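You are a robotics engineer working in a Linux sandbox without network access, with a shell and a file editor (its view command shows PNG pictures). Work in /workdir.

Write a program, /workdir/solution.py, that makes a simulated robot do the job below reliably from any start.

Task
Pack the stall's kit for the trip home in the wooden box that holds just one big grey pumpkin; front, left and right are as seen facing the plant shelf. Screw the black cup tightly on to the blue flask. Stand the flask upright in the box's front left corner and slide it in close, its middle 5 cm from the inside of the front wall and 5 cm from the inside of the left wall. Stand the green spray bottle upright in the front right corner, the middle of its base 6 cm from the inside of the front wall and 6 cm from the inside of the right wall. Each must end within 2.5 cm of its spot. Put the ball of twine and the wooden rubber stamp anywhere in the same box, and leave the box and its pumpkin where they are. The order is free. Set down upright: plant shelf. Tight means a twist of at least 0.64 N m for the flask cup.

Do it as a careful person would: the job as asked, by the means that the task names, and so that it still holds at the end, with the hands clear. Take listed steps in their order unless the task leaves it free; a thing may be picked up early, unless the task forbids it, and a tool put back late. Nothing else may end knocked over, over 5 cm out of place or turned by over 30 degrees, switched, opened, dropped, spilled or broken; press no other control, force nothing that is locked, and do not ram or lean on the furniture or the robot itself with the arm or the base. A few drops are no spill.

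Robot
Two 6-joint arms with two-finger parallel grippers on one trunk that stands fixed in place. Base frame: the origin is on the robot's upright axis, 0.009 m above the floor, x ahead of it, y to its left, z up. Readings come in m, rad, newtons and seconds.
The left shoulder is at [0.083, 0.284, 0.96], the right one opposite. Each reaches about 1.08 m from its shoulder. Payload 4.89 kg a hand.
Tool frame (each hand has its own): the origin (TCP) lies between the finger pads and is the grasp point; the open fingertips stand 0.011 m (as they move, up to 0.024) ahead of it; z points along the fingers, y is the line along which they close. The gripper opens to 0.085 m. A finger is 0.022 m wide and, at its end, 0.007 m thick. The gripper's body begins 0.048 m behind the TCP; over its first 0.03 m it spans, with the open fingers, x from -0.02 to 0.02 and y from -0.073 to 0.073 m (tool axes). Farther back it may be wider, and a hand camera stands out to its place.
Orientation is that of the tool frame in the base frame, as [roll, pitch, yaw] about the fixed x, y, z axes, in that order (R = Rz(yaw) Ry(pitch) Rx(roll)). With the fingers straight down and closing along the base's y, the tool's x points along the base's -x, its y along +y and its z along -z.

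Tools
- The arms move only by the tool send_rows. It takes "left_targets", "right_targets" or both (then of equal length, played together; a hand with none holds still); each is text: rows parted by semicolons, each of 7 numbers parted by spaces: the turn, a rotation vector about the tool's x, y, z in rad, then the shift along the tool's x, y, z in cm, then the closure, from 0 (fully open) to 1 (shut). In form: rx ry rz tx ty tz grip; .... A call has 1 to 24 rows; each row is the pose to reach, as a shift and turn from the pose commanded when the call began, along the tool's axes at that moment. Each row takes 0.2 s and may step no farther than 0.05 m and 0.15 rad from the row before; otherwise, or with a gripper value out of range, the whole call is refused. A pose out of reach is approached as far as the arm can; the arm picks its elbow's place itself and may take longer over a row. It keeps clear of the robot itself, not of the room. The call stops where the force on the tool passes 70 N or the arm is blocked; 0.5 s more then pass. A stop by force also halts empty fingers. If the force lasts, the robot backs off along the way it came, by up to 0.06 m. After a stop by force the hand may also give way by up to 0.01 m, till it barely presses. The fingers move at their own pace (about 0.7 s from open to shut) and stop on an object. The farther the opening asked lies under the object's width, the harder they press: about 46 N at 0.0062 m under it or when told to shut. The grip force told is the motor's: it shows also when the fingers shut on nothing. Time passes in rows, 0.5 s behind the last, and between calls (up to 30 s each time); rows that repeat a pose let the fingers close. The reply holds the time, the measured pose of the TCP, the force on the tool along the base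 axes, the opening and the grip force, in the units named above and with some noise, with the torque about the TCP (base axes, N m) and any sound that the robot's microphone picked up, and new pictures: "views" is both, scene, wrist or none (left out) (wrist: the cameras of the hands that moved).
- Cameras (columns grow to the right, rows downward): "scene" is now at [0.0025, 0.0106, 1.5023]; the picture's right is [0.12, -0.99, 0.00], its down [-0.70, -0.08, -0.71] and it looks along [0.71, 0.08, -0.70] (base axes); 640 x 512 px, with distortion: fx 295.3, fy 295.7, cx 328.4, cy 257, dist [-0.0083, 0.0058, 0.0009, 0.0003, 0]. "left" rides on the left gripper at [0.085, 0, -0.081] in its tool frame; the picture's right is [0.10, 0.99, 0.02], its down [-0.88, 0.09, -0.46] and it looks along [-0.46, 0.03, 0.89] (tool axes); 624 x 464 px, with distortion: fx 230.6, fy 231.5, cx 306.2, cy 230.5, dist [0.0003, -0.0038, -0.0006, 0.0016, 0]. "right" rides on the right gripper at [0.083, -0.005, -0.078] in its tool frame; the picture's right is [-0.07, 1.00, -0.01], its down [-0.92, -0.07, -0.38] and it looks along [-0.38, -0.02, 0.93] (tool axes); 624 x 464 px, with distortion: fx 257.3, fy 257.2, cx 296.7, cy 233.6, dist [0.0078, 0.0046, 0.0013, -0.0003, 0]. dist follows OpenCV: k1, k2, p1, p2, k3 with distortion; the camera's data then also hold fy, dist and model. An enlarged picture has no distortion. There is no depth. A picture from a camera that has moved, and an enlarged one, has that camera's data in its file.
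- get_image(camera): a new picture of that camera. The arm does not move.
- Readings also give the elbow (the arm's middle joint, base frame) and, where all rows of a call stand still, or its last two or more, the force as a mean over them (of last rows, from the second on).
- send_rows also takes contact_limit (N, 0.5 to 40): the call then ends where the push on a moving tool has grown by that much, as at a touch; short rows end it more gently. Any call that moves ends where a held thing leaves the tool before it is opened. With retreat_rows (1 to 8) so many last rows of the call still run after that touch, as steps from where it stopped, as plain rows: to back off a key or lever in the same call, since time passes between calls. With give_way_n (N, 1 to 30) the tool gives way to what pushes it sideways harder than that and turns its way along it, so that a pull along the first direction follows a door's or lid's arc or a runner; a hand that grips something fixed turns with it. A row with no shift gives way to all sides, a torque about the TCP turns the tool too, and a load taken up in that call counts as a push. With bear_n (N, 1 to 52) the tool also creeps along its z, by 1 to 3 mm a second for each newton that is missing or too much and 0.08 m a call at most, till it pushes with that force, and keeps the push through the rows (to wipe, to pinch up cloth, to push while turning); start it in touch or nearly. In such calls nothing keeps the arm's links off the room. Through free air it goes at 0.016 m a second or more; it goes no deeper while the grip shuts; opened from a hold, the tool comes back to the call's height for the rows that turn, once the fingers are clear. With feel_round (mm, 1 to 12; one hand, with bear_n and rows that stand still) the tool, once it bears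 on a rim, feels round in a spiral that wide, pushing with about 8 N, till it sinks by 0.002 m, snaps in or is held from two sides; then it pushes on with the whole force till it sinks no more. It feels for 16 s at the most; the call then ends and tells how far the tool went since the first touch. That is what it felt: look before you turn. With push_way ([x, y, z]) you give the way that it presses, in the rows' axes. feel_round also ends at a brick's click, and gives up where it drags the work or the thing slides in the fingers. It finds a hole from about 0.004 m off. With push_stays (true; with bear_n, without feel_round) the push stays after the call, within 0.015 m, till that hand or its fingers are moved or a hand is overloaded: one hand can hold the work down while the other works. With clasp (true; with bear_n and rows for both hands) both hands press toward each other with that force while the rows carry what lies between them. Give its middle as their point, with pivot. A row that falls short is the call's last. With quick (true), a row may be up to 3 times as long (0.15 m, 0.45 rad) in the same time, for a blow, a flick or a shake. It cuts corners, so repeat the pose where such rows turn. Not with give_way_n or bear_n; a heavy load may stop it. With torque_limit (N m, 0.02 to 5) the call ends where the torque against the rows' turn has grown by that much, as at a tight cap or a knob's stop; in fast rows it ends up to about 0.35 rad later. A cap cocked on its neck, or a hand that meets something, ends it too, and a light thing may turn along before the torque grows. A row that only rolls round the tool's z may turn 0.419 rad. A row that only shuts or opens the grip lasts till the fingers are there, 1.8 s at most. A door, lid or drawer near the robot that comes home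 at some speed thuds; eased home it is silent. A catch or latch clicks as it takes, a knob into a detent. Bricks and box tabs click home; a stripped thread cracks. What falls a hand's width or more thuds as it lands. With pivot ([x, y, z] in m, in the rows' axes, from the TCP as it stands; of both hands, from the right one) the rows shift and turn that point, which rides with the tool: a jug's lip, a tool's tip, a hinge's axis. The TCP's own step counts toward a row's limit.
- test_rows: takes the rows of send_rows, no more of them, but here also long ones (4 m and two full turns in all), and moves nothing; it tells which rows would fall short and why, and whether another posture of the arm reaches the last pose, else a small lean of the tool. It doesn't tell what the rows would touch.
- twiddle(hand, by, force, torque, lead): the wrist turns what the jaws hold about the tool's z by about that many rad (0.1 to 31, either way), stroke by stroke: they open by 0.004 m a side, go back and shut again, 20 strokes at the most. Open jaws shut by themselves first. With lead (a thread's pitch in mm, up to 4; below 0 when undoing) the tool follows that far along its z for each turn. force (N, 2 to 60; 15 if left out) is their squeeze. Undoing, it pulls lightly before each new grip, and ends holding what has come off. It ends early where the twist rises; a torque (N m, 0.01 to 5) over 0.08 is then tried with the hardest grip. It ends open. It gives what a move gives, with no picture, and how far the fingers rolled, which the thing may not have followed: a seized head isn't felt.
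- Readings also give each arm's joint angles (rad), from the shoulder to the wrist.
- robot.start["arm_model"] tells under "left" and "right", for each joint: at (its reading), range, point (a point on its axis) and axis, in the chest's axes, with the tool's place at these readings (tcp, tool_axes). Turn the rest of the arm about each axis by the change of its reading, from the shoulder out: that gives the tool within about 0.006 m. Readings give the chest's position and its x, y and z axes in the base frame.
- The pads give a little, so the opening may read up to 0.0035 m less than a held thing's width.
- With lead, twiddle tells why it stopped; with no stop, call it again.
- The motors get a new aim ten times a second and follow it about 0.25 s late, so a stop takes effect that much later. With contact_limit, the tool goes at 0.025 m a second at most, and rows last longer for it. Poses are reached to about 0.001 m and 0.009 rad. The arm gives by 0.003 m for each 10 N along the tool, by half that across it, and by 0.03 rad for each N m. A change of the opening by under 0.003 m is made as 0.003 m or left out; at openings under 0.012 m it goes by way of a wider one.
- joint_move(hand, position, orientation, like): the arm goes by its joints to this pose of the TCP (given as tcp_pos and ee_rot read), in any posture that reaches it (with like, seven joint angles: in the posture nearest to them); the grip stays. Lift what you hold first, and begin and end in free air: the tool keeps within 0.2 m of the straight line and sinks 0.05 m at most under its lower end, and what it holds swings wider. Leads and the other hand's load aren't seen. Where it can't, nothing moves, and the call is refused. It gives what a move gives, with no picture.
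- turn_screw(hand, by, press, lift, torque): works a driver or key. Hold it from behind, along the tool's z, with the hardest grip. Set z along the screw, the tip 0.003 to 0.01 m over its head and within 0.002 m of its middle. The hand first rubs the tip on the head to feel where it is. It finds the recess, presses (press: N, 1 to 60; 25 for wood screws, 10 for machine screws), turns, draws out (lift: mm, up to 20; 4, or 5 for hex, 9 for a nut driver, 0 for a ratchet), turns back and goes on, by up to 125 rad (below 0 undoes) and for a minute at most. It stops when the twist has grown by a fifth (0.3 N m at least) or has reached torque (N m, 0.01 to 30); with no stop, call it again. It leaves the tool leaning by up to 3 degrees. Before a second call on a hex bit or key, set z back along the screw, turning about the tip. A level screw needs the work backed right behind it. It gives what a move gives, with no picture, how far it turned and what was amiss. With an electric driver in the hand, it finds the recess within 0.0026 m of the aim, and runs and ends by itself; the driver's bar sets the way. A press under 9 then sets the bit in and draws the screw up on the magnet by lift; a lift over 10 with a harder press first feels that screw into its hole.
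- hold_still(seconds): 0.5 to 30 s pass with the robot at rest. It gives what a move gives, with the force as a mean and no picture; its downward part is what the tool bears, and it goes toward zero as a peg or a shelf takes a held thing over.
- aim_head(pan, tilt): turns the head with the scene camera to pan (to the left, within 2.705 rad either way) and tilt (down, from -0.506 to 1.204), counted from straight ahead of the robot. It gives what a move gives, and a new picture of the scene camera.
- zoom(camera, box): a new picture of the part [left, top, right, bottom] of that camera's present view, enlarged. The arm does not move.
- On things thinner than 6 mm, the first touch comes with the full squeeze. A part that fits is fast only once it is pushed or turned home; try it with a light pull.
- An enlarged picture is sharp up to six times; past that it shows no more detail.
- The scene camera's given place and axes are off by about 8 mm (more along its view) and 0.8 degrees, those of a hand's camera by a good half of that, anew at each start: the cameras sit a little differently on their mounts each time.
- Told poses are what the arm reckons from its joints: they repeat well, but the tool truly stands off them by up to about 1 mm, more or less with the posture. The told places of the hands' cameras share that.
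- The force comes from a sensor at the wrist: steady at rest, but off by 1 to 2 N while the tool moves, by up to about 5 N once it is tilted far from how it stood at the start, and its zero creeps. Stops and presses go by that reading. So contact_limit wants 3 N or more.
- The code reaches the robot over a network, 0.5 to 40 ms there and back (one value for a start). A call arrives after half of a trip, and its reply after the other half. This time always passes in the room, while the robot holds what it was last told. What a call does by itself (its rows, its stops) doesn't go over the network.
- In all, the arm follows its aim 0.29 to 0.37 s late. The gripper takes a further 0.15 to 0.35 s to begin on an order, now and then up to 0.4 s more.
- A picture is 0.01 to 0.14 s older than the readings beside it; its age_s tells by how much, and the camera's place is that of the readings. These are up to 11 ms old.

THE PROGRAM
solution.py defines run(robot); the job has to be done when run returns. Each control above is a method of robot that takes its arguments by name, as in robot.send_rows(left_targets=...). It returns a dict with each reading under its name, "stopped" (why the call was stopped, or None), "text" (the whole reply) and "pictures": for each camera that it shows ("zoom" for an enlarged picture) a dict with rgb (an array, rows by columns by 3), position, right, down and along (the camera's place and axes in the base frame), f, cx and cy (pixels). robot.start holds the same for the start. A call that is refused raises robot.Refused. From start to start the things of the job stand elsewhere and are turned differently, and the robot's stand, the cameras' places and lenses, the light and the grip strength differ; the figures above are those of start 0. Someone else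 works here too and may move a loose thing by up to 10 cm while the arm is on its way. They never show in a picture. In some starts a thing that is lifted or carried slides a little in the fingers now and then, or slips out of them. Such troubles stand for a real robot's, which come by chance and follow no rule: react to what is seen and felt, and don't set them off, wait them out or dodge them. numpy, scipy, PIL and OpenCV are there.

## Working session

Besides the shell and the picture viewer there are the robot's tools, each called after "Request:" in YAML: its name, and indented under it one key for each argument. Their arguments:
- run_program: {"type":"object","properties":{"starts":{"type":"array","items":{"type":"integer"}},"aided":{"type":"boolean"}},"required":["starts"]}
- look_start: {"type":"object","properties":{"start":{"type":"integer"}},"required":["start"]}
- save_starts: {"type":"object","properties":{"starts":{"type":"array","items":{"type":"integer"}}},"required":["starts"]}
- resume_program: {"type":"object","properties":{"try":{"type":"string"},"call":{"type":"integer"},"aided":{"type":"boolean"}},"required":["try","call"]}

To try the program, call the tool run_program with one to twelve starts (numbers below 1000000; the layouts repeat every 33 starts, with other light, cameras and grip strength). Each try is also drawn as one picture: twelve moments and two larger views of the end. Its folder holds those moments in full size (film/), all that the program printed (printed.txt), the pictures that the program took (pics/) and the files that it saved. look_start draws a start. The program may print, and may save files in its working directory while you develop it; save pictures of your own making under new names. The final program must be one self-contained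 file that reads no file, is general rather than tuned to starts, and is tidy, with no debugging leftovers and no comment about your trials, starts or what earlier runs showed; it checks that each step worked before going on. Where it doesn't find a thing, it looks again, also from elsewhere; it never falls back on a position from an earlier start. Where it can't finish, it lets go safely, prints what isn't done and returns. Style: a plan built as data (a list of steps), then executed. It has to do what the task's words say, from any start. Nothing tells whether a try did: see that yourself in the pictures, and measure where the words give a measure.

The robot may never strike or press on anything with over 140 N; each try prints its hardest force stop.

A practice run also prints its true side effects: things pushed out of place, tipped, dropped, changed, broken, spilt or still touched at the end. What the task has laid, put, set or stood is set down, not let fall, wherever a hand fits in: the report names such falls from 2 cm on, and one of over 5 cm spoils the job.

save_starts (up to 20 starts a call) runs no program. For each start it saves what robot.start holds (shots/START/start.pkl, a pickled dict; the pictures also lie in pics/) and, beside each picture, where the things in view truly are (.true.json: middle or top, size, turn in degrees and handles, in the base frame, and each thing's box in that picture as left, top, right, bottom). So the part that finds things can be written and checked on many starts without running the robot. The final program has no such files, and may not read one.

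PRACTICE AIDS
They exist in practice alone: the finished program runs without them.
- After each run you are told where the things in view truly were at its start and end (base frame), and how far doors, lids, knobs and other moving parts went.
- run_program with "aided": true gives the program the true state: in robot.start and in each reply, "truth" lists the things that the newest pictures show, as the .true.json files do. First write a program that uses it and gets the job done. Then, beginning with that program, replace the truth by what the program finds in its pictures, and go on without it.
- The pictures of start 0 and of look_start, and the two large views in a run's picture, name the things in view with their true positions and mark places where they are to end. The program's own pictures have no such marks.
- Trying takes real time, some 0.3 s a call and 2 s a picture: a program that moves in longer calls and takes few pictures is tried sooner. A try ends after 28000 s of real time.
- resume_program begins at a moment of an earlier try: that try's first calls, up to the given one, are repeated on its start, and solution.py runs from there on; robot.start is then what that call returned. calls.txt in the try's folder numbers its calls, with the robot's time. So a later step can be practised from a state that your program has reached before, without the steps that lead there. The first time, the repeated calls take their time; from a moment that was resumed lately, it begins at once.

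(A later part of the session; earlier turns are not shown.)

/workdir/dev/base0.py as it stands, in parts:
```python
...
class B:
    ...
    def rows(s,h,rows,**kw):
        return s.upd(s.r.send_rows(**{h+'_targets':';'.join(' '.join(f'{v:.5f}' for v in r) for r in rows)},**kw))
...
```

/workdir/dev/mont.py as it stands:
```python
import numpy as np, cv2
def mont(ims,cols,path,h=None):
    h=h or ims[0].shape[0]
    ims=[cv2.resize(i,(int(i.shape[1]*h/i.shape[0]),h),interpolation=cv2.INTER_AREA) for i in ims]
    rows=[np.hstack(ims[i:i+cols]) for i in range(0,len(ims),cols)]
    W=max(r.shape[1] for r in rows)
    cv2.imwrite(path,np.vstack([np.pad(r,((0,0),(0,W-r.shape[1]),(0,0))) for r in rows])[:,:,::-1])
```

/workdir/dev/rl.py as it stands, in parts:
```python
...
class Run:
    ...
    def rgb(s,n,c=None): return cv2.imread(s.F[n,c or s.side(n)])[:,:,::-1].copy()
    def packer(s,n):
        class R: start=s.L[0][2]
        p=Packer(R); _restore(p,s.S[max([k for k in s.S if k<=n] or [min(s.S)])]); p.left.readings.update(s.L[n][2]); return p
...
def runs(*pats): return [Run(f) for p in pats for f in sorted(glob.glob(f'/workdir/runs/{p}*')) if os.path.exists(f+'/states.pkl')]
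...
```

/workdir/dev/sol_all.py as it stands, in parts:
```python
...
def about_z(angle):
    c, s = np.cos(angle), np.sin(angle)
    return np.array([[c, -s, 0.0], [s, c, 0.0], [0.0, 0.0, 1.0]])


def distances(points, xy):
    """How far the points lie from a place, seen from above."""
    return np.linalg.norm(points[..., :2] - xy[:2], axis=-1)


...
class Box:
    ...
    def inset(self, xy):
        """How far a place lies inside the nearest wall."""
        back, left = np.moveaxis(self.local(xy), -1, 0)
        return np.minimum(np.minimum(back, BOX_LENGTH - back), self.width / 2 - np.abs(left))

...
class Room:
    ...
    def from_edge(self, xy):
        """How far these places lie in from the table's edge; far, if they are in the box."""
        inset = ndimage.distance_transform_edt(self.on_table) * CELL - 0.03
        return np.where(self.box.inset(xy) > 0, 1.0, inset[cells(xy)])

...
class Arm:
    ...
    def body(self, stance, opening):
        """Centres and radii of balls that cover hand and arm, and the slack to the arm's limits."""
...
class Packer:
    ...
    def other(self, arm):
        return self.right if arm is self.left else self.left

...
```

Request:
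run_program:
  starts: [39,10,12,46,14,17,51,19,20,55,23,24]
  aided: true

```text
start 39: the program ran to its end; ended at 668 s after 260 calls; force stops 0; side effects: none; picture: runs/018_start39/film.png
truly, at the start (base frame, m): flask cup middle [0.586, 0.216, 0.784], turned -95.0 degrees; vacuum flask middle [0.611, 0.119, 0.877], turned -105.0 degrees; left wooden box top [0.919, -0.328, 0.719], turned -95.0 degrees; plant mister middle [0.768, 0.361, 0.863], turned -95.0 degrees; twine ball middle [0.799, 0.095, 0.785], turned 74.0 degrees; left wooden box middle [0.921, -0.328, 0.777], turned -95.0 degrees; rubber stamp middle [0.702, 0.118, 0.789], turned -34.0 degrees; plant mister trigger middle [0.771, 0.391, 0.931], turned to -0.0 degrees (shut 0.0, open 20.0)
truly, at the end (base frame, m): flask cup middle [0.741, -0.21, 0.951], turned -99.0 degrees; vacuum flask middle [0.741, -0.21, 0.846], turned -109.0 degrees; plant mister middle [0.735, -0.402, 0.832], turned -90.0 degrees; twine ball middle [0.874, -0.324, 0.754], turned 75.0 degrees; left wooden box middle [0.921, -0.328, 0.777], turned -95.0 degrees; rubber stamp middle [0.939, -0.241, 0.758], turned -34.0 degrees
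truly, parts that move: plant mister trigger turns from 0 (shut) to 20 (open) degrees: -0 at the start, -0 to -0 on the way, -0 at the end; shop scale tare button slides from 0 (shut) to 2 (open) mm: -0 at the start, -0 to -0 on the way, -0 at the end

start 10: the program ran to its end; ended at 621 s after 238 calls; force stops 0; side effects: none; picture: runs/018_start10/film.png
truly, at the start (base frame, m): flask cup middle [0.554, 0.291, 0.795], turned -90.0 degrees; vacuum flask middle [0.687, 0.263, 0.889], turned 97.0 degrees; left wooden box top [0.932, -0.222, 0.731], turned -90.0 degrees; plant mister middle [0.73, 0.498, 0.875], turned -90.0 degrees; twine ball middle [0.783, 0.28, 0.796], turned 6.0 degrees; left wooden box middle [0.934, -0.222, 0.789], turned -90.0 degrees; rubber stamp middle [0.629, 0.127, 0.801], turned -128.0 degrees; plant mister trigger middle [0.73, 0.529, 0.943], turned to -0.0 degrees (shut 0.0, open 20.0)
truly, at the end (base frame, m): flask cup middle [0.744, -0.116, 0.963], turned -92.0 degrees; vacuum flask middle [0.744, -0.116, 0.858], turned 95.0 degrees; left wooden box top [0.932, -0.222, 0.731], turned -90.0 degrees; plant mister middle [0.755, -0.31, 0.844], turned -90.0 degrees; twine ball middle [0.886, -0.161, 0.765], turned 36.0 degrees; left wooden box middle [0.934, -0.222, 0.789], turned -90.0 degrees; rubber stamp middle [0.885, -0.283, 0.77], turned -127.0 degrees
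truly, parts that move: plant mister trigger turns from 0 (shut) to 20 (open) degrees: -0 at the start, -0 to -0 on the way, -0 at the end; shop scale tare button slides from 0 (shut) to 2 (open) mm: -0 at the start, -0 to -0 on the way, -0 at the end

start 12: the program ran to its end; ended at 759 s after 297 calls; force stops 0; side effects: none; picture: runs/018_start12/film.png
truly, at the start (base frame, m): flask cup middle [0.549, 0.371, 0.794], turned -85.0 degrees; vacuum flask middle [0.565, 0.237, 0.887], turned -18.0 degrees; left wooden box top [0.969, -0.109, 0.73], turned -85.0 degrees; plant mister middle [0.561, 0.473, 0.873], turned -85.0 degrees; twine ball middle [0.686, 0.255, 0.797], turned 22.0 degrees; left wooden box middle [0.971, -0.108, 0.788], turned -85.0 degrees; rubber stamp middle [0.778, 0.421, 0.8], turned -44.0 degrees; plant mister trigger middle [0.559, 0.503, 0.941], turned to -0.0 degrees (shut 0.0, open 20.0)
truly, at the end (base frame, m): flask cup middle [0.772, -0.019, 0.962], turned -86.0 degrees; vacuum flask middle [0.772, -0.019, 0.856], turned -20.0 degrees; plant mister middle [0.8, -0.211, 0.842], turned -90.0 degrees; twine ball middle [0.923, -0.113, 0.766], turned 24.0 degrees; left wooden box middle [0.971, -0.108, 0.788], turned -85.0 degrees; rubber stamp middle [0.889, -0.207, 0.769], turned -134.0 degrees
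truly, parts that move: plant mister trigger turns from 0 (shut) to 20 (open) degrees: -0 at the start, -0 to -0 on the way, -0 at the end; shop scale tare button slides from 0 (shut) to 2 (open) mm: -0 at the start, -0 to -0 on the way, -0 at the end

start 46: the program ran to its end; ended at 605 s after 234 calls; force stops 0; side effects: none; picture: runs/018_start46/film.png
truly, at the start (base frame, m): flask cup middle [0.567, 0.227, 0.79], turned -93.0 degrees; vacuum flask middle [0.669, 0.165, 0.884], turned 180.0 degrees; left wooden box top [0.912, -0.31, 0.726], turned -93.0 degrees; plant mister middle [0.812, 0.299, 0.869], turned -93.0 degrees; twine ball middle [0.783, 0.063, 0.79], turned 145.0 degrees; left wooden box middle [0.914, -0.31, 0.784], turned -93.0 degrees; rubber stamp middle [0.707, 0.267, 0.796], turned 2.0 degrees; plant mister trigger middle [0.814, 0.33, 0.937], turned to -0.0 degrees (shut 0.0, open 20.0)
truly, at the end (base frame, m): flask cup middle [0.733, -0.195, 0.958], turned -98.0 degrees; vacuum flask middle [0.733, -0.195, 0.853], turned 176.0 degrees; left wooden box top [0.912, -0.31, 0.726], turned -93.0 degrees; plant mister middle [0.73, -0.386, 0.838], turned -90.0 degrees; twine ball middle [0.864, -0.338, 0.759], turned 159.0 degrees; left wooden box middle [0.914, -0.31, 0.784], turned -93.0 degrees; rubber stamp middle [0.909, -0.218, 0.765], turned 49.0 degrees
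truly, parts that move: plant mister trigger turns from 0 (shut) to 20 (open) degrees: -0 at the start, -0 to -0 on the way, -0 at the end; shop scale tare button slides from 0 (shut) to 2 (open) mm: -0 at the start, -0 to -0 on the way, -0 at the end

start 14: the program ran to its end; ended at 2126 s after 789 calls; force stops 0; side effects: mister tipped; mister on the floor; picture: runs/018_start14/film.png
truly, at the start (base frame, m): flask cup middle [0.518, 0.298, 0.792], turned -90.0 degrees; vacuum flask middle [0.566, 0.168, 0.886], turned 53.0 degrees; left wooden box top [0.894, -0.217, 0.728], turned -90.0 degrees; plant mister middle [0.494, 0.529, 0.872], turned -90.0 degrees; twine ball middle [0.758, 0.367, 0.795], turned -83.0 degrees; left wooden box middle [0.896, -0.216, 0.786], turned -90.0 degrees; rubber stamp middle [0.68, 0.217, 0.798], turned -37.0 degrees; plant mister trigger middle [0.494, 0.559, 0.939], turned to -0.0 degrees (shut 0.0, open 20.0)
truly, at the end (base frame, m): flask cup middle [0.707, -0.114, 0.96], turned -93.0 degrees; vacuum flask middle [0.707, -0.114, 0.855], turned 51.0 degrees; plant mister middle [0.573, -0.085, 0.021], turned 4.0 degrees; twine ball middle [0.848, -0.218, 0.764], turned -82.0 degrees; left wooden box middle [0.896, -0.216, 0.786], turned -90.0 degrees; rubber stamp middle [0.907, -0.128, 0.767], turned -22.0 degrees
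truly, parts that move: plant mister trigger turns from 0 (shut) to 20 (open) degrees: -0 at the start, -0 to -0 on the way, -0 at the end; shop scale tare button slides from 0 (shut) to 2 (open) mm: -0 at the start, -0 to -0 on the way, -0 at the end; lid of the ink pad turns from 0 (shut) to 180 (open) degrees: 180 at the start, 180 to 180 on the way, 180 at the end; print key slides from 0 (shut) to 4 (open) mm: -0 at the start, -0 to -0 on the way, -0 at the end; power switch of the label printer slides from 0 (shut) to 16 (open) mm: 0 at the start, 0 to 0 on the way, 0 at the end
Not done: stand the spray bottle in the front right corner (the left arm fell short).

start 17: the program ran to its end; ended at 628 s after 236 calls; force stops 0; side effects: none; picture: runs/018_start17/film.png
truly, at the start (base frame, m): flask cup middle [0.523, 0.324, 0.787], turned -87.0 degrees; vacuum flask middle [0.515, 0.208, 0.88], turned 82.0 degrees; left wooden box top [0.928, -0.168, 0.723], turned -87.0 degrees; plant mister middle [0.486, 0.565, 0.866], turned -87.0 degrees; twine ball middle [0.651, 0.28, 0.786], turned -91.0 degrees; left wooden box middle [0.93, -0.167, 0.781], turned -87.0 degrees; rubber stamp middle [0.683, 0.203, 0.793], turned 22.0 degrees; plant mister trigger middle [0.484, 0.596, 0.934], turned to -0.0 degrees (shut 0.0, open 20.0)
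truly, at the end (base frame, m): flask cup middle [0.735, -0.074, 0.955], turned -100.0 degrees; vacuum flask middle [0.735, -0.074, 0.849], turned 68.0 degrees; plant mister middle [0.757, -0.266, 0.835], turned -90.0 degrees; twine ball middle [0.86, -0.143, 0.755], turned -90.0 degrees; left wooden box middle [0.93, -0.167, 0.781], turned -87.0 degrees; rubber stamp middle [0.886, -0.263, 0.762], turned -8.0 degrees
truly, parts that move: plant mister trigger turns from 0 (shut) to 20 (open) degrees: -0 at the start, -0 to -0 on the way, -0 at the end; shop scale tare button slides from 0 (shut) to 2 (open) mm: -0 at the start, -0 to -0 on the way, -0 at the end

start 51: the program ran to its end; ended at 752 s after 287 calls; force stops 0; side effects: none; picture: runs/018_start51/film.png
truly, at the start (base frame, m): flask cup middle [0.549, 0.36, 0.788], turned -83.0 degrees; vacuum flask middle [0.531, 0.205, 0.881], turned 89.0 degrees; left wooden box top [0.985, -0.105, 0.724], turned -83.0 degrees; plant mister middle [0.742, 0.599, 0.867], turned -83.0 degrees; twine ball middle [0.736, 0.479, 0.791], turned -106.0 degrees; left wooden box middle [0.987, -0.104, 0.782], turned -83.0 degrees; rubber stamp middle [0.647, 0.288, 0.794], turned -34.0 degrees; plant mister trigger middle [0.738, 0.629, 0.935], turned to -0.0 degrees (shut 0.0, open 20.0)
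truly, at the end (base frame, m): flask cup middle [0.788, -0.025, 0.956], turned -112.0 degrees; vacuum flask middle [0.788, -0.025, 0.85], turned 78.0 degrees; plant mister middle [0.822, -0.217, 0.836], turned -90.0 degrees; twine ball middle [0.918, -0.116, 0.76], turned -105.0 degrees; left wooden box middle [0.987, -0.104, 0.782], turned -83.0 degrees
truly, parts that move: plant mister trigger turns from 0 (shut) to 20 (open) degrees: -0 at the start, -0 to -0 on the way, -0 at the end; shop scale tare button slides from 0 (shut) to 2 (open) mm: -0 at the start, -0 to -0 on the way, -0 at the end

start 19: the program ran to its end; ended at 634 s after 252 calls; force stops 0; side effects: none; picture: runs/018_start19/film.png
truly, at the start (base frame, m): flask cup middle [0.539, 0.202, 0.787], turned -94.0 degrees; vacuum flask middle [0.516, 0.075, 0.88], turned 26.0 degrees; left wooden box top [0.881, -0.336, 0.723], turned -94.0 degrees; plant mister middle [0.451, 0.222, 0.866], turned -94.0 degrees; twine ball middle [0.743, 0.046, 0.789], turned -14.0 degrees; left wooden box middle [0.884, -0.336, 0.781], turned -94.0 degrees; rubber stamp middle [0.604, 0.154, 0.793], turned -89.0 degrees; plant mister trigger middle [0.453, 0.252, 0.934], turned to -0.0 degrees (shut 0.0, open 20.0)
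truly, at the end (base frame, m): flask cup middle [0.702, -0.218, 0.955], turned -100.0 degrees; vacuum flask middle [0.702, -0.218, 0.849], turned 21.0 degrees; left wooden box top [0.881, -0.336, 0.723], turned -94.0 degrees; plant mister middle [0.697, -0.413, 0.835], turned -89.0 degrees; twine ball middle [0.834, -0.333, 0.759], turned -3.0 degrees; left wooden box middle [0.884, -0.336, 0.781], turned -94.0 degrees; rubber stamp middle [0.899, -0.247, 0.762], turned -88.0 degrees; small pumpkin middle [0.652, -0.631, 0.821], turned -158.0 degrees
truly, parts that move: plant mister trigger turns from 0 (shut) to 20 (open) degrees: -0 at the start, -0 to -0 on the way, -0 at the end; shop scale tare button slides from 0 (shut) to 2 (open) mm: -0 at the start, -0 to -0 on the way, -0 at the end

start 20: the program ran to its end; ended at 706 s after 271 calls; force stops 0; side effects: none; picture: runs/018_start20/film.png
truly, at the start (base frame, m): flask cup middle [0.524, 0.296, 0.788], turned -83.0 degrees; vacuum flask middle [0.549, 0.153, 0.882], turned -67.0 degrees; left wooden box top [0.958, -0.171, 0.724], turned -83.0 degrees; plant mister middle [0.633, 0.316, 0.868], turned -83.0 degrees; twine ball middle [0.73, 0.424, 0.787], turned -44.0 degrees; left wooden box middle [0.96, -0.17, 0.782], turned -83.0 degrees; rubber stamp middle [0.66, 0.23, 0.794], turned -2.0 degrees; plant mister trigger middle [0.63, 0.347, 0.935], turned to -0.0 degrees (shut 0.0, open 20.0)
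truly, at the end (base frame, m): flask cup middle [0.759, -0.089, 0.956], turned -90.0 degrees; vacuum flask middle [0.759, -0.089, 0.851], turned -74.0 degrees; plant mister middle [0.792, -0.279, 0.837], turned -90.0 degrees; twine ball middle [0.916, -0.174, 0.756], turned -45.0 degrees; left wooden box middle [0.96, -0.17, 0.782], turned -83.0 degrees; rubber stamp middle [0.881, -0.272, 0.763], turned -163.0 degrees
truly, parts that move: plant mister trigger turns from 0 (shut) to 20 (open) degrees: -0 at the start, -0 to -0 on the way, -0 at the end; shop scale tare button slides from 0 (shut) to 2 (open) mm: -0 at the start, -0 to -0 on the way, -0 at the end

start 55: the program ran to its end; ended at 667 s after 261 calls; force stops 0; side effects: none; picture: runs/018_start55/film.png
truly, at the start (base frame, m): flask cup middle [0.533, 0.361, 0.803], turned -85.0 degrees; vacuum flask middle [0.655, 0.444, 0.896], turned 106.0 degrees; left wooden box top [0.948, -0.122, 0.739], turned -85.0 degrees; plant mister middle [0.74, 0.544, 0.882], turned -85.0 degrees; twine ball middle [0.644, 0.24, 0.805], turned -43.0 degrees; left wooden box middle [0.951, -0.122, 0.797], turned -85.0 degrees; rubber stamp middle [0.678, 0.348, 0.809], turned 26.0 degrees; plant mister trigger middle [0.737, 0.575, 0.95], turned to -0.0 degrees (shut 0.0, open 20.0); white pumpkin middle [0.852, 0.508, 0.809], turned -146.0 degrees
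truly, at the end (base frame, m): flask cup middle [0.752, -0.031, 0.971], turned -93.0 degrees; vacuum flask middle [0.752, -0.031, 0.865], turned 101.0 degrees; plant mister middle [0.78, -0.226, 0.851], turned -105.0 degrees; twine ball middle [0.898, -0.097, 0.774], turned -40.0 degrees; left wooden box middle [0.951, -0.122, 0.797], turned -85.0 degrees; rubber stamp middle [0.923, -0.217, 0.778], turned -51.0 degrees
truly, parts that move: plant mister trigger turns from 0 (shut) to 20 (open) degrees: -0 at the start, -0 to -0 on the way, -0 at the end; shop scale tare button slides from 0 (shut) to 2 (open) mm: -0 at the start, -0 to -0 on the way, -0 at the end

start 23: the program ran to its end; ended at 606 s after 235 calls; force stops 0; side effects: none; picture: runs/018_start23/film.png
truly, at the start (base frame, m): flask cup middle [0.598, 0.317, 0.786], turned -91.0 degrees; vacuum flask middle [0.594, 0.179, 0.88], turned 124.0 degrees; left wooden box top [0.969, -0.201, 0.722], turned -91.0 degrees; plant mister middle [0.653, 0.486, 0.866], turned -91.0 degrees; twine ball middle [0.729, 0.162, 0.788], turned -163.0 degrees; left wooden box middle [0.972, -0.2, 0.78], turned -91.0 degrees; rubber stamp middle [0.727, 0.261, 0.792], turned 37.0 degrees; plant mister trigger middle [0.653, 0.517, 0.934], turned to -0.0 degrees (shut 0.0, open 20.0)
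truly, at the end (base frame, m): flask cup middle [0.781, -0.095, 0.954], turned -106.0 degrees; vacuum flask middle [0.781, -0.095, 0.849], turned 112.0 degrees; plant mister middle [0.79, -0.285, 0.835], turned -90.0 degrees; twine ball middle [0.924, -0.17, 0.758], turned -165.0 degrees; left wooden box middle [0.972, -0.2, 0.78], turned -91.0 degrees; rubber stamp middle [0.922, -0.291, 0.761], turned -24.0 degrees
truly, parts that move: plant mister trigger turns from 0 (shut) to 20 (open) degrees: -0 at the start, -0 to -0 on the way, -0 at the end; shop scale tare button slides from 0 (shut) to 2 (open) mm: -0 at the start, -0 to -0 on the way, -0 at the end

start 24: the program ran to its end; ended at 686 s after 267 calls; force stops 0; side effects: none; picture: runs/018_start24/film.png
truly, at the start (base frame, m): flask cup middle [0.532, 0.338, 0.8], turned -85.0 degrees; vacuum flask middle [0.527, 0.207, 0.893], turned -158.0 degrees; left wooden box top [0.954, -0.139, 0.736], turned -85.0 degrees; plant mister middle [0.639, 0.531, 0.879], turned -85.0 degrees; twine ball middle [0.744, 0.462, 0.801], turned 97.0 degrees; left wooden box middle [0.957, -0.139, 0.794], turned -85.0 degrees; rubber stamp middle [0.639, 0.29, 0.806], turned -148.0 degrees; plant mister trigger middle [0.637, 0.562, 0.947], turned to -0.0 degrees (shut 0.0, open 20.0)
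truly, at the end (base frame, m): flask cup middle [0.758, -0.054, 0.968], turned -86.0 degrees; vacuum flask middle [0.758, -0.054, 0.862], turned -159.0 degrees; plant mister middle [0.787, -0.242, 0.848], turned -105.0 degrees; twine ball middle [0.904, -0.114, 0.771], turned 150.0 degrees; left wooden box middle [0.957, -0.139, 0.794], turned -85.0 degrees; rubber stamp middle [0.872, -0.207, 0.775], turned -148.0 degrees
truly, parts that move: plant mister trigger turns from 0 (shut) to 20 (open) degrees: -0 at the start, -0 to -0 on the way, -0 at the end; shop scale tare button slides from 0 (shut) to 2 (open) mm: -0 at the start, -0 to -0 on the way, -0 at the end
```

```bash
cd /workdir/dev; python summ.py 018 | cut -c1-260 | grep -v '^ *$' | head -70
```

```text
== 018_start10 flask [2. 1.] spray [ 3.  -0.5]
   |54 l:cup c0.3 l0 dz4 tw5.777 twist20 g71 |105 l:flask c1.1 l30 dz0 |129 r:twine c3.1 l30 dz0 |154 r:stamp c0.8 l0 dz-1 |179 l:bottle c0.9 l0 dz4 |198 r:bottle c0.4 l15 dz4
   END calls 238 time 621 cpu 57
== 018_start12 flask [1.6 1.8] spray [2.1 0.6]
   |54 l:cup c2.1 l15 dz55
   MISHAP[67] the cup did not come to rest where it should
   |81 l:cup c2.0 l15 dz5 err[-1.9 -2.9] tw5.777 twist4 g50 |133 r:flask c0.3 l15 dz2 |158 r:twine c1.2 l15 dz1 |183 l:stamp c3.2 l0
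   MISHAP[188] the rubber stamp has moved
   |192 l:stamp c2.8 l0 dz0 |211 r:stamp c2.8 l15 dz-2 |238 l:bottle c1.1 l0 dz6 |257 r:bottle c0.4 l15 dz5
   END calls 297 time 759 cpu 73
== 018_start14 flask [ 3. -2.] spray [-133.5  227.5]
   |54 l:cup c0.4 l0 dz3 err[-2.8 -2.2] tw5.777 twist3 g71 |105 r:flask c0.0 l0 dz-2 |130 l:twine c1.9 l0 dz-1 |150 r:twine c1.1 l0 dz-2 |176 r:stamp c0.9 l15 dz-1 |200 l:bottle c0.9 l0 dz2 |219 r:bottle c0.4 l15
   !! [231] stopped in row 7 (right hand): the held thing left the tool; the commanded pose is now the measured one []
   MISHAP[231] stopped in row 7 (right hand): the held thing left the tool; the commanded pose is now the measured one
   !! [232] None ['heard: click, thud, thud'] NOTfound[237] NOTfound[241] NOTfound[245] NOTfound[250] NOTfound[257] NOTfound[261] NOTfound[265] NOTfound[269] NOTfound[273] NOTfound[278] NOTfound[283] NOTfound[287] NOTfound[292] NOTfound[296] NOTfound[300] NOTf
   MISHAP[325] STUCK the spray bottle was not found
   NOTfound[342] NOTfound[346] NOTfound[350] NOTfound[355]
   !! [356] None ['right hand out of reach, approached as far as the arm can: row 14 (row 14: the arm would meet the other arm; short by 0.022 m and 0.105 rad)']
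   MISHAP[356] the right arm fell short
   NOTfound[360] NOTfound[364] NOTfound[368] NOTfound[375] NOTfound[379] NOTfound[383]
   !! [384] None ["left hand out of reach, approached as far as the arm can: row 21 (row 21: the arm would meet the robot's body; short by 0.013 m and 0.052 rad)"]
   MISHAP[384] the left arm fell short
   NOTfound[388] NOTfound[392] NOTfound[397] NOTfound[402] NOTfound[407] NOTfound[411] NOTfound[415] NOTfound[420] NOTfound[424] NOTfound[429] NOTfound[435] NOTfound[439] NOTfound[443] NOTfound[449] NOTfound[454]
   !! [456] None ["left hand out of reach, approached as far as the arm can: row 9 (row 9: the arm can't take that pose from this posture; short by 0.024 m and 0.035 rad)"]
   MISHAP[456] the left arm fell short
   NOTfound[460] NOTfound[464] NOTfound[468] NOTfound[473] NOTfound[479] NOTfound[483]
   !! [485] None ['right hand out of reach, approached as far as the arm can: row 9 (row 9: the arm would meet the other arm; short by 0.017 m and 0.035 rad)']
   MISHAP[485] the right arm fell short
   NOTfound[489] NOTfound[493] NOTfound[498] NOTfound[503] NOTfound[510] NOTfound[514] NOTfound[518] NOTfound[522] NOTfound[526] NOTfound[531] NOTfound[536] NOTfound[540] NOTfound[544] NOTfound[548] NOTfound[552] NOTfound[556] NOTfound[560] NOTfound[565]
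   !! [567] None ["left hand out of reach, approached as far as the arm can: row 5 (row 5: the arm can't take that pose from this posture; short by 0.007 m and 0.035 rad)"]
   MISHAP[567] the left arm fell short
   NOTfound[571] NOTfound[575] NOTfound[579] NOTfound[583] NOTfound[590] NOTfound[594]
   !! [595] None ['right hand out of reach, approached as far as the arm can: row 22 (row 22: the arm would meet the other arm; short by 0.009 m and 0.017 rad)']
   MISHAP[595] the right arm fell short
   NOTfound[599] NOTfound[603] NOTfound[608] NOTfound[613] NOTfound[620] NOTfound[624] NOTfound[628] NOTfound[632] NOTfound[636] NOTfound[641] NOTfound[647] NOTfound[651] NOTfound[655] NOTfound[659] NOTfound[663] NOTfound[667] NOTfound[671] NOTfound[676]
   !! [678] None ["left hand out of reach, approached as far as the arm can: row 5 (row 5: the arm would meet the robot's body; short by 0.006 m and 0.017 rad)"]
   MISHAP[678] the left arm fell short
   NOTfound[682] NOTfound[686] NOTfound[690] NOTfound[694] NOTfound[701] NOTfound[705]
   !! [706] None ['right hand out of reach, approached as far as the arm can: row 19 (row 19: the arm would meet the other arm; short by 0.008 m and 0.017 rad)']
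   MISHAP[706] the right arm fell short
   NOTfound[710] NOTfound[714] NOTfound[719] NOTfound[724] NOTfound[731] NOTfound[735] NOTfound[739] NOTfound[743] NOTfound[747] NOTfound[752] NOTfound[757] NOTfound[761] NOTfound[765] NOTfound[769] NOTfound[773] NOTfound[777] NOTfound[781] NOTfound[786]
   !! [788] None ["left hand out of reach, approached as far as the arm can: row 5 (row 5: the arm can't take that pose from this posture; short by 0.007 m and 0.035 rad)"]
   MISHAP[788] the left arm fell short
   END calls 789 time 2126 cpu 228
== 018_start17 flask [ 2.2 -1. ] spray [ 3.7 -1.4]
   |54 l:cup c0.4 l0 dz5 tw6.196 twist5 g82 |103 r:flask c0.0 l0 dz1 |128 r:twine c1.9 l-15 dz-2 slid[1 5 5 5 5] |152 r:stamp c1.3 l15 dz-1 tilt4 |177 l:bottle c0.9 l0 dz2 |196 r:bottle c0.4 l15 dz2
   END calls 236 time 628 cpu 60
== 018_start19 flask [3.2 0.2] spray [ 2.5 -2.1]
   |54 l:cup c3.2 l15 dz5 err[-2.2 -1.8] tw5.794 twist17 g31 |104 r:flask c0.0 l0 dz-3 |129 r:twine c1.4 l0
   MISHAP[137] the ball of twine is not in the right hand
   |143 r:twine c1.3 l0
   MISHAP[152] the ball of twine is not in the right hand
   |158 r:twine c1.4 l0
   MISHAP[163] the ball of twine has moved
   |167 r:twine c1.2 l0 dz-1 tilt32 |190 r:stamp c0.8 l15 dz0 |213 r:bottle c0.1 l0 dz-19
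   END calls 252 time 634 cpu 61
== 018_start20 flask [2.5 0.6] spray [1.2 0.6]
   |54 l:cup c0.4 l0 dz3 err[-2.9 -4.2] tw5.794 twist4 g41 |105 r:flask c0.3 l15 dz-2 |131 l:twine c3.8 l15 dz1 |150 r:twine c2.0 l15 dz-3 slid[0 7 7 7 6] tilt12 |176 r:stamp c2.7 l15 dz1 tilt4 |200 r:bottle c1.2 l30
   !! [212] stopped in row 7 (right hand): the held thing left the tool; the commanded pose is now the measured one ['heard: thud']
   MISHAP[212] stopped in row 7 (right hand): the held thing left the tool; the commanded pose is now the measured one
   |218 r:bottle c0.2 l0
   MISHAP[227] the spray bottle slid in the fingers
   |234 r:bottle c0.2 l0 dz0
   END calls 271 time 706 cpu 67
== 018_start23 flask [ 0.2 -2.3] spray [2.6 0.4]
   |54 l:cup c0.4 l0 dz5 err[-2.9 -3. ] tw6.144 twist5 g40 |103 r:flask c0.3 l15 dz-0 |128 r:twine c1.3 l15 dz-6 slid[0 2 3 3 3] tilt4 |152 r:stamp c2.4 l30 dz-2 |177 l:bottle c1.0 l0 dz2 |196 r:bottle c0.4 l15 dz2 slid[0 7 6 6 7]
   END calls 235 time 606 cpu 60
== 018_start24 flask [ 2.2 -3.2] spray [ 2.1 -0.1]
   |54 l:cup c0.4 l0 dz5 err[-1.6 -3.2] tw5.794 twist20 g89 |103 r:flask c0.3 l15 dz0 |129 l:twine c3.8 l-15
   MISHAP[134] the ball of twine has moved
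```

```bash
cd /workdir/dev; python summ.py 018 | cut -c1-260 | grep -v '^ *$\|END calls' | tail -n +63; cat > t2.py <<'E'
from rl import *
for rn,n in(('018_start14',231),('018_start20',212)):
    r=Run(rn); d0=r.L[n-1][2]; R=Rotation.from_euler('xyz',d0['right_ee_rot']); rows=np.array([[float(v) for v in x.split()] for x in r.L[n][1]['right_targets'].split(';')])
    P=d0['right_tcp_pos']+R.apply(rows[:,3:6])/100; room=r.packer(n).room
    print(rn,d0['right_tcp_pos'],'table',room.table,'rim',room.box.origin[2]+.125); print(np.column_stack([P,R.apply(rows[:,:3]),room.from_edge(P),room.box.inset(P)])[:14:2])
    for j in (n-2,n-1,n,n+1): print(j,r.L[j][2]['time'],r.L[j][2]['right_tcp_pos'],r.L[j][2]['right_gripper_width'],r.L[j][2]['right_force'],[r.TT[j]['plant mister'][k] for k in('centre','tilt')])
E
python t2.py
```

```text
   MISHAP[134] the ball of twine has moved
   |138 l:twine c3.2 l-15 dz-2 tilt90 |157 r:twine c1.4 l15 dz1 tilt90 |183 r:stamp c2.0 l15 dz2 |208 l:bottle c0.9 l0 dz2 |227 r:bottle c0.3 l15 dz2
== 018_start39 flask [ 2.4 -3. ] spray [ 3.8 -2.2]
   |54 l:cup c0.7 l15 dz55
   MISHAP[67] the cup did not come to rest where it should
   |81 l:cup c0.7 l15 dz5 tw6.126 twist5 g76 |131 r:flask c0.0 l0 dz1 |155 r:twine c2.0 l15 dz3 |178 r:stamp c1.4 l15 dz2 |202 l:bottle c0.7 l0 dz5 |221 r:bottle c0.2 l0 dz1 slid[0 1 6 7 6]
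== 018_start46 flask [5.2 0.5] spray [2.6 2.1]
   |54 l:cup c0.3 l0 dz5 err[-3.9 -1.8] tw6.144 twist5 g79 |103 r:flask c0.3 l15 dz1 |128 r:twine c1.7 l15 dz-1 |151 r:stamp c1.2 l15 dz2 slid[ 0  0  0 -1 -3] tilt9 |176 l:bottle c0.7 l0 dz2 slid[5 5 5 5] |195 r:bottle c0.1 l0 dz1 slid[0 3 4 3 4]
== 018_start51 flask [ 4.2 -1.6] spray [ 3.7 -3.7]
   |54 l:cup c0.3 l0 dz53
   MISHAP[67] the cup did not come to rest where it should
   |81 l:cup c0.3 l0 dz2 slid[0 4 4 4 4] err[-1.5 -3.1] tw6.545 twist5 g48 |131 r:flask c0.3 l15 dz2 |157 l:twine c3.1 l0 dz2 |176 r:twine c1.8 l15 dz-0 slid[0 0 2 3 2] |202 r:stamp c3.7 l-30 dz1 |228 l:bottle c1.3 l0 dz6 |247 r:bottle c0.4 l15 dz7
== 018_start55 flask [2.7 2.7] spray [ 1. -1.]
   |54 l:cup c0.3 l0 dz5 slid[ 0 10 10 10 10] tw6.144 twist17 g32 |106 l:flask c0.6 l15
   !! [116] stopped in row 7 (left hand): the held thing left the tool; the commanded pose is now the measured one ['heard: thud']
   MISHAP[116] stopped in row 7 (left hand): the held thing left the tool; the commanded pose is now the measured one
   NOTfound[122] |126 l:flask c0.6 l15 dz1 |151 r:twine c1.4 l15 dz-1 |177 r:stamp c2.9 l30 dz-1 tilt5 |202 l:bottle c1.2 l0 dz0 |221 r:bottle c0.3 l15 dz2
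018_start14 [0.5765, 0.2985, 1.0191] table 0.7595148086547852 rim 0.8546085953712463
[[ 0.574  0.276  1.019  0.002 -0.    -0.002  0.175 -0.338]
 [ 0.568  0.231  1.018  0.005 -0.    -0.006  0.135 -0.293]
 [ 0.566  0.181  1.027  0.007 -0.001  0.009  0.085 -0.243]
 [ 0.569  0.124  1.043  0.007 -0.     0.042  0.03  -0.186]
 [ 0.572  0.067  1.06   0.007 -0.     0.076 -0.03  -0.129]
 [ 0.574  0.01   1.077  0.007 -0.     0.11  -0.03  -0.084]
 [ 0.577 -0.047  1.094  0.007 -0.     0.144 -0.03  -0.081]]
229 587.6 [0.5767, 0.2962, 0.9693] 0.0239 [-0.9, -0.2, 0.7] [[0.577, 0.306, 0.872], 0]
230 590.2 [0.5765, 0.2985, 1.0191] 0.0239 [-0.8, -0.3, -5.9] [[0.576, 0.307, 0.921], 1]
231 592.1 [0.5672, 0.1444, 1.0368] 0.0 [-0.3, -0.1, 0.0] [[0.373, 0.179, 0.771], 153]
232 593.7 [0.5672, 0.1444, 1.0368] 0.0604 [-0.5, -0.4, 0.1] [[0.574, -0.085, 0.022], 95]
018_start20 [0.7926, -0.2868, 1.0993] table 0.7550681829452515 rim 0.8509330153465271
[[ 0.793 -0.287  1.091  0.     0.    -0.     1.     0.06 ]
 [ 0.792 -0.287  1.076  0.     0.    -0.001  1.     0.06 ]
 [ 0.792 -0.287  1.06   0.     0.    -0.002  1.     0.06 ]
 [ 0.792 -0.287  1.044  0.001  0.001 -0.002  1.     0.06 ]
 [ 0.792 -0.287  1.028  0.001  0.001 -0.003  1.     0.06 ]
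 [ 0.792 -0.287  1.012  0.001  0.001 -0.004  1.     0.06 ]
 [ 0.792 -0.287  0.996  0.001  0.001 -0.004  1.     0.06 ]]
210 564.8 [0.6398, -0.0635, 1.1002] 0.024 [0.0, 0.6, -5.0] [[0.638, -0.054, 1.003], 0]
211 568.3 [0.7926, -0.2868, 1.0993] 0.024 [-0.6, 0.6, -4.9] [[0.792, -0.277, 1.002], 0]
212 570.9 [0.7919, -0.2869, 1.0483] 0.0 [-0.1, 0.3, 0.3] [[0.791, -0.276, 0.837], 0]
213 572.8 [0.7919, -0.2869, 1.0482] 0.06 [-0.3, 0.5, 0.4] [[0.791, -0.276, 0.837], 0]
```

```bash
cd /workdir/dev; cat > t2.py <<'E'
from rl import *
for r in runs('018','011_start8'):
    for i,(n,k,s) in enumerate(r.ev):
        if k=='under':
            m=r.ev[i+1][0]; T=r.TT[m+1]; tcp=np.array(r.L[m][2]['left_tcp_pos']); c,f=np.array(T['flask cup']['centre']),np.array(T['vacuum flask']['centre']); p=r.packer(m); st=p.left.stance
            e=lambda s:re.search(r'err (\[.*\])',s)[1]
            fl=[x for x in r.ev[:i] if x[1]=='found' and 'flask' in x[2]][-1]; cl=[x for x in r.ev[:i] if x[1]=='close'][-1]
            print(r.name[4:],'cup-flask',(1e3*(c-f-[0,0,.106])).round(),'cup-tcp',(1e3*(c-tcp)@about_z(st[3])).round(),'h%.0f'%np.degrees(st[3]),'tilt',T['flask cup']['tilt'],'flask',e(fl[2]),'under',e(s),s.split()[-1],'cup',e(cl[2]))
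E
python t2.py; grep -A22 '^\[129 .*transfer' ../runs/018_start19/dbg.txt | grep -v 'cand\|look\|blocked' | cut -c1-150 | head -14; for n in 356 384 456 485; do grep -B1 "!! \[$n\]" ../runs/018_start14/dbg.txt | head -1; done
```

```text
start10 cup-flask [0. 0. 3.] cup-tcp [ 0. -0. -3.] h-0 tilt 0 flask [-0.7 -0.8] under [-1.  -0.7] 1.000 cup [ 0.1 -0.1]
start12 cup-flask [ 1.  1. 54.] cup-tcp [ 2.  0. -2.] h45 tilt 0 flask [-1.   0.5] under [-0.5  0.1] 1.000 cup [-0.3 -0.5]
start12 cup-flask [0. 0. 4.] cup-tcp [ 1.  1. -2.] h45 tilt 0 flask [-0.8  0.1] under [-0.4  0.3] 0.985 cup [ 0.1 -0.4]
start14 cup-flask [0. 0. 3.] cup-tcp [-0. -0. -2.] h-15 tilt 0 flask [-0.6 -0. ] under [-0.3  0.3] 1.000 cup [-0.   0.4]
start17 cup-flask [0. 0. 3.] cup-tcp [-0.  0. -1.] h-60 tilt 0 flask [ 0.1 -0.1] under [ 1.3 -0.5] 0.983 cup [0.4 0.5]
start19 cup-flask [0. 1. 4.] cup-tcp [ 1. -1. -1.] h-165 tilt 0 flask [-0.6  0.3] under [0.6 0.6] 0.820 cup [ 1.2 -0.4]
start20 cup-flask [-1. -1.  3.] cup-tcp [ 0. -0. -1.] h-30 tilt 0 flask [-0.9 -0.1] under [-0.8  0.4] 1.000 cup [-0.2  0.2]
start23 cup-flask [0. 0. 3.] cup-tcp [-0. -0. -2.] h30 tilt 0 flask [-0.1  0.9] under [-0.1  0.3] 1.000 cup [-0.7  0.4]
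start24 cup-flask [0. 0. 4.] cup-tcp [ 1. -0. -2.] h-45 tilt 0 flask [-0.7  0.5] under [0.9 0.6] 0.974 cup [0.3 0.7]
start39 cup-flask [ 0. -1. 54.] cup-tcp [ 1.  1. -2.] h-90 tilt 0 flask [-0.6 -0.2] under [-0.4 -0.5] 0.963 cup [-0.4  0.2]
start39 cup-flask [-1. -1.  4.] cup-tcp [ 0. -1. -2.] h-45 tilt 0 flask [-0.8 -0.2] under [-0.4 -0.1] 0.978 cup [-0.6  0.7]
start46 cup-flask [-1.  0.  3.] cup-tcp [-1. -0. -2.] h-0 tilt 0 flask [-1.4  1.2] under [-1.   1.2] 0.983 cup [0.4 0.4]
start51 cup-flask [-2.  0. 53.] cup-tcp [-1. -0. -3.] h15 tilt 0 flask [-0.5  1.3] under [-1.1  0.8] 1.000 cup [0.1 1.8]
start51 cup-flask [-1.  0.  5.] cup-tcp [-0. -1. -6.] h15 tilt 1 flask [-0.9  1.1] under [-1.  1.] 1.000 cup [0.2 1. ]
start55 cup-flask [0. 0. 3.] cup-tcp [  1.  -1. -11.] h15 tilt 0 flask [-0.7  1. ] under [-0.2  0.6] 0.983 cup [-0.4  0.7]
start8 cup-flask [ 1.  0. 84.] cup-tcp [ 1.  0. -0.] h-45 tilt 0 flask [0.7 0.8] under [ 3.1 -8.4] 0.327 cup [0.2 0.2]
start8 cup-flask [0. 0. 4.] cup-tcp [1. 0. 0.] h-60 tilt 0 flask [ 1.4 -0.5] under [0.2 0.3] 0.479 cup [0.8 0.7]
[129 338s] transfer right ball of twine pick [0.742 0.046 0.789 0.262 0.    0.   ] put [ 0.835 -0.333  0.757  0.262  0.     0.   ] cost 1.4
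[134 348s] close <ball of twine [0.742 0.046 0.754] s1.05 err [-0.5  0.3]>
[137 357s] hold right 0.059 2.0 [-0.4 -1.   1.5]
[137 357s] mishap the ball of twine is not in the right hand
[143 368s] found <ball of twine [0.744 0.047 0.754] s1.05 err [ 1.  -1.3]>
[143 368s] costs 1.326 2.036
[143 368s] transfer right ball of twine pick [0.744 0.047 0.789 0.262 0.    0.   ] put [ 0.835 -0.333  0.757  0.262  0.     0.   ] cost 1.3
[148 378s] close <ball of twine [0.744 0.047 0.754] s1.04 err [ 0.6 -0.5]>
[151 387s] hold right 0.058 3.3 [ 0.2 -1.1  0.8]
   TRUE twine ball [0.743, 0.048, 0.789] -> [0.743, 0.047, 0.833] tilt 1 yaw -13.0
[152 390s] hold right 0.053 0.1 [ 0.6 -0.7 -1.6]
[152 390s] mishap the ball of twine is not in the right hand
   TRUE twine ball [0.743, 0.047, 0.833] -> [0.742, 0.047, 0.789] tilt 0 yaw -13.0
[355 920s] look spray bottle right [ 0.291  0.268  1.09  -0.524  0.4    0.   ] 2.612
[383 993s] look spray bottle left [ 0.267  0.431  1.09  -0.262  0.4    0.   ] 1.793
[454 1193s] look spray bottle left [0.136 0.714 1.09  0.262 0.6   0.   ] 2.428
[483 1277s] look spray bottle right [0.346 0.37  1.09  0.    0.6   0.   ] 1.898
```

```bash
cd /workdir/dev; cat > t2.py <<'E'
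from rl import *
for r in runs('018','011','009'):
    o=''
    for i,(n,k,s) in enumerate(r.ev):
        if k=='transfer' and 'twine' in s:
            H=[e for e in itertools.takewhile(lambda e:e[1] not in('down','mishap'),r.ev[i:]) if e[1]=='hold']
            if H: sd=s.split()[0]; o+=f" | ask {85*(1-float(r.L[H[0][0]][1][sd+'_targets'].split()[-1])):.0f}: "+' '.join(f"{1e3*float(e[2].split()[1]):.0f}/{float(e[2].split()[2]):.0f}" for e in H)
    F=[e[2].split()[2] for e in r.ev if e[1]=='hold'][0]
    print(r.name[9:],'F',F,'d',r.TT[-1]['twine ball']['size'][0],o)
for rn in('018_start12','018_start39','018_start51'):
    r=Run(rn); print([(r.L[n][2]['left_force'],r.L[n][2]['left_ft_torque']) for n in(65,66,67)], r.L[66][2]['stopped'])
E
python t2.py
```

```text
10 F 71.4 d 0.071  | ask 51: 54/14 54/13 54/14
12 F 51.3 d 0.077  | ask 55: 61/42 62/36 62/36
14 F 71.5 d 0.075  | ask 55: 58/14 58/13 58/13 | ask 54: 58/16 57/15 57/15
17 F 81.1 d 0.067  | ask 49: 51/10 51/9 51/10
19 F 33.0 d 0.074  | ask 55: 59/2 | ask 54: 58/3 53/0 | ask 55: 56/6 56/4 56/4
20 F 41.1 d 0.067  | ask 48: 53/17 52/16 52/16 | ask 49: 53/15 53/14 53/15
23 F 40.5 d 0.074  | ask 53: 59/34 59/33 59/33
24 F 90.5 d 0.072  | ask 53: 56/13 55/12 55/12 | ask 53: 55/14 55/12 55/12
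39 F 75.4 d 0.073  | ask 52: 56/22 56/21 56/21
46 F 77.7 d 0.07  | ask 51: 54/26 54/24 54/24
51 F 48.9 d 0.076  | ask 56: 60/14 60/13 60/13 | ask 55: 58/14 58/12 58/12
55 F 32.0 d 0.073  | ask 54: 58/12 58/11 58/11
16 F 60.8 d 0.068  | ask 50: 54/22 54/21 54/21
3 F 63.4 d 0.077  | ask 56: 59/18 59/16 59/16
5 F 75.4 d 0.076  | ask 55: 57/9 57/7 57/8 | ask 55: 55/27 | ask 55: 57/8 56/7 56/7
7 F 79.5 d 0.071  | ask 52: 55/20 55/20 55/19 | ask 51: 54/18 54/16 54/16
8 F 72.7 d 0.077  | ask 57: 59/12 59/10 59/10
9 F 36.8 d 0.075  | ask 54: 59/14 59/13 59/14 | ask 54: 60/18 60/16 60/15
1 F 70.0 d 0.069  | ask 50: 55/30 55/30 55/30
15 F 67.2 d 0.077  | ask 55: 60/32 60/30 60/30 | ask 56: 61/26 61/24 61/24
2 F 68.4 d 0.077  | ask 55: 58/18 58/15 58/17
21 F 77.0 d 0.076  | ask 56: 59/14 59/13 59/13 | ask 55: 58/15 58/14 58/13
4 F 49.7 d 0.073  | ask 53: 56/8 56/8 56/7
44 F 32.1 d 0.074  | ask 53: 57/10 54/0 | ask 54: 59/13 58/11 58/11Traceback (most recent call last):
  File "/workdir/dev/t2.py", line 11, in <module>
    r=Run(rn); print([(r.L[n][2]['left_force'],r.L[n][2]['left_ft_torque']) for n in(65,66,67)], r.L[66][2]['stopped'])
                       ~~~~~~~~~^^^^^^^^^^^^^^
KeyError: 'left_force'
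```

```bash
cd /workdir/dev; cat > t2.py <<'E'
from rl import *
for rn in('018_start12','018_start39','018_start51'):
    r=Run(rn); print([(r.L[n][2]['left_force'],r.L[n][2]['left_ft_torque']) for n in(65,66)], r.L[66][2]['stopped'])
r=Run('018_start19'); ims=[r.rgb(n)[150:,100:500] for n in (151,152)]
r=Run('018_start12'); ims.append(r.rgb(64)[150:,100:500]); cv2.imwrite('/tmp/a.png',np.hstack(ims)[:,:,::-1])
r=Run('018_start14')
for n in (356,384,456,485,595,678):
    p=r.packer(n); a=p.left if 'left_targets' in r.L[n][1] else p.right; C,R,sl=a.body(a.stance,.06); o=p.other(a); C2,R2,_=o.body(o.stance,.06); G=np.linalg.norm(C[:,None]-C2,axis=2)-R[:,None]-R2; G2=np.linalg.norm(C[:21,None]-C[-3:],axis=2)-R[:21,None]-R[-3:]
    print(n,a.side,a.stance,'wrist',C[6],'slack %.3f'%sl,'other %.3f'%G.min(),np.unravel_index(G.argmin(),G.shape),'own %.3f'%G2.min(),'axis %.3f'%(distances(C[:23],np.zeros(2))-R[:23]).min(),'base %.3f'%distances(C[6],a.base))
E
python t2.py
```

```text
[([-0.1, 0.6, -0.2], [-0.12, 0.02, -0.03]), ([-0.6, 0.7, 1.4], [-0.15, -0.05, -0.04])] stopped in row 6 (left hand): the force on the tool changed by as much as was asked; the commanded pose now lies on the row's line, as far along as the tool got
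[([0.7, -0.4, 0.4], [0.1, 0.09, -0.04]), ([1.3, -0.9, 2.7], [0.17, 0.15, -0.06])] stopped in row 6 (left hand): the force on the tool changed by as much as was asked; the commanded pose now lies on the row's line, as far along as the tool got
[([0.4, 0.1, -0.6], [-0.02, 0.06, -0.01]), ([0.3, -0.3, -0.2], [0.03, 0.06, -0.01])] stopped in row 6 (left hand): the force on the tool changed by as much as was asked; the commanded pose now lies on the row's line, as far along as the tool got
356 right [ 0.35   0.267  1.063 -0.847  0.365 -0.001] wrist [0.293 0.332 1.289] slack 0.046 other 0.055 (np.int64(19), np.int64(29)) own 0.252 axis 0.270 base 0.788
384 left [ 0.329  0.403  1.088 -0.557  0.358 -0.001] wrist [0.257 0.449 1.315] slack 0.088 other 0.350 (np.int64(29), np.int64(29)) own 0.104 axis 0.340 base 0.199
456 left [0.192 0.395 1.148 0.845 0.609 0.001] wrist [0.101 0.291 1.347] slack 0.048 other 0.454 (np.int64(30), np.int64(30)) own 0.098 axis 0.236 base 0.135
485 right [ 0.369  0.321  1.204  0.218  0.405 -0.   ] wrist [0.276 0.3   1.426] slack 0.026 other 0.045 (np.int64(0), np.int64(29)) own 0.251 axis 0.239 base 0.752
595 right [ 0.386  0.303  1.112  0.31   0.555 -0.001] wrist [0.264 0.264 1.318] slack 0.086 other 0.045 (np.int64(0), np.int64(29)) own 0.256 axis 0.213 base 0.714
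678 left [0.213 0.484 1.105 1.297 0.7   0.   ] wrist [0.171 0.334 1.29 ] slack 0.059 other 0.373 (np.int64(29), np.int64(29)) own 0.055 axis 0.235 base 0.140
```

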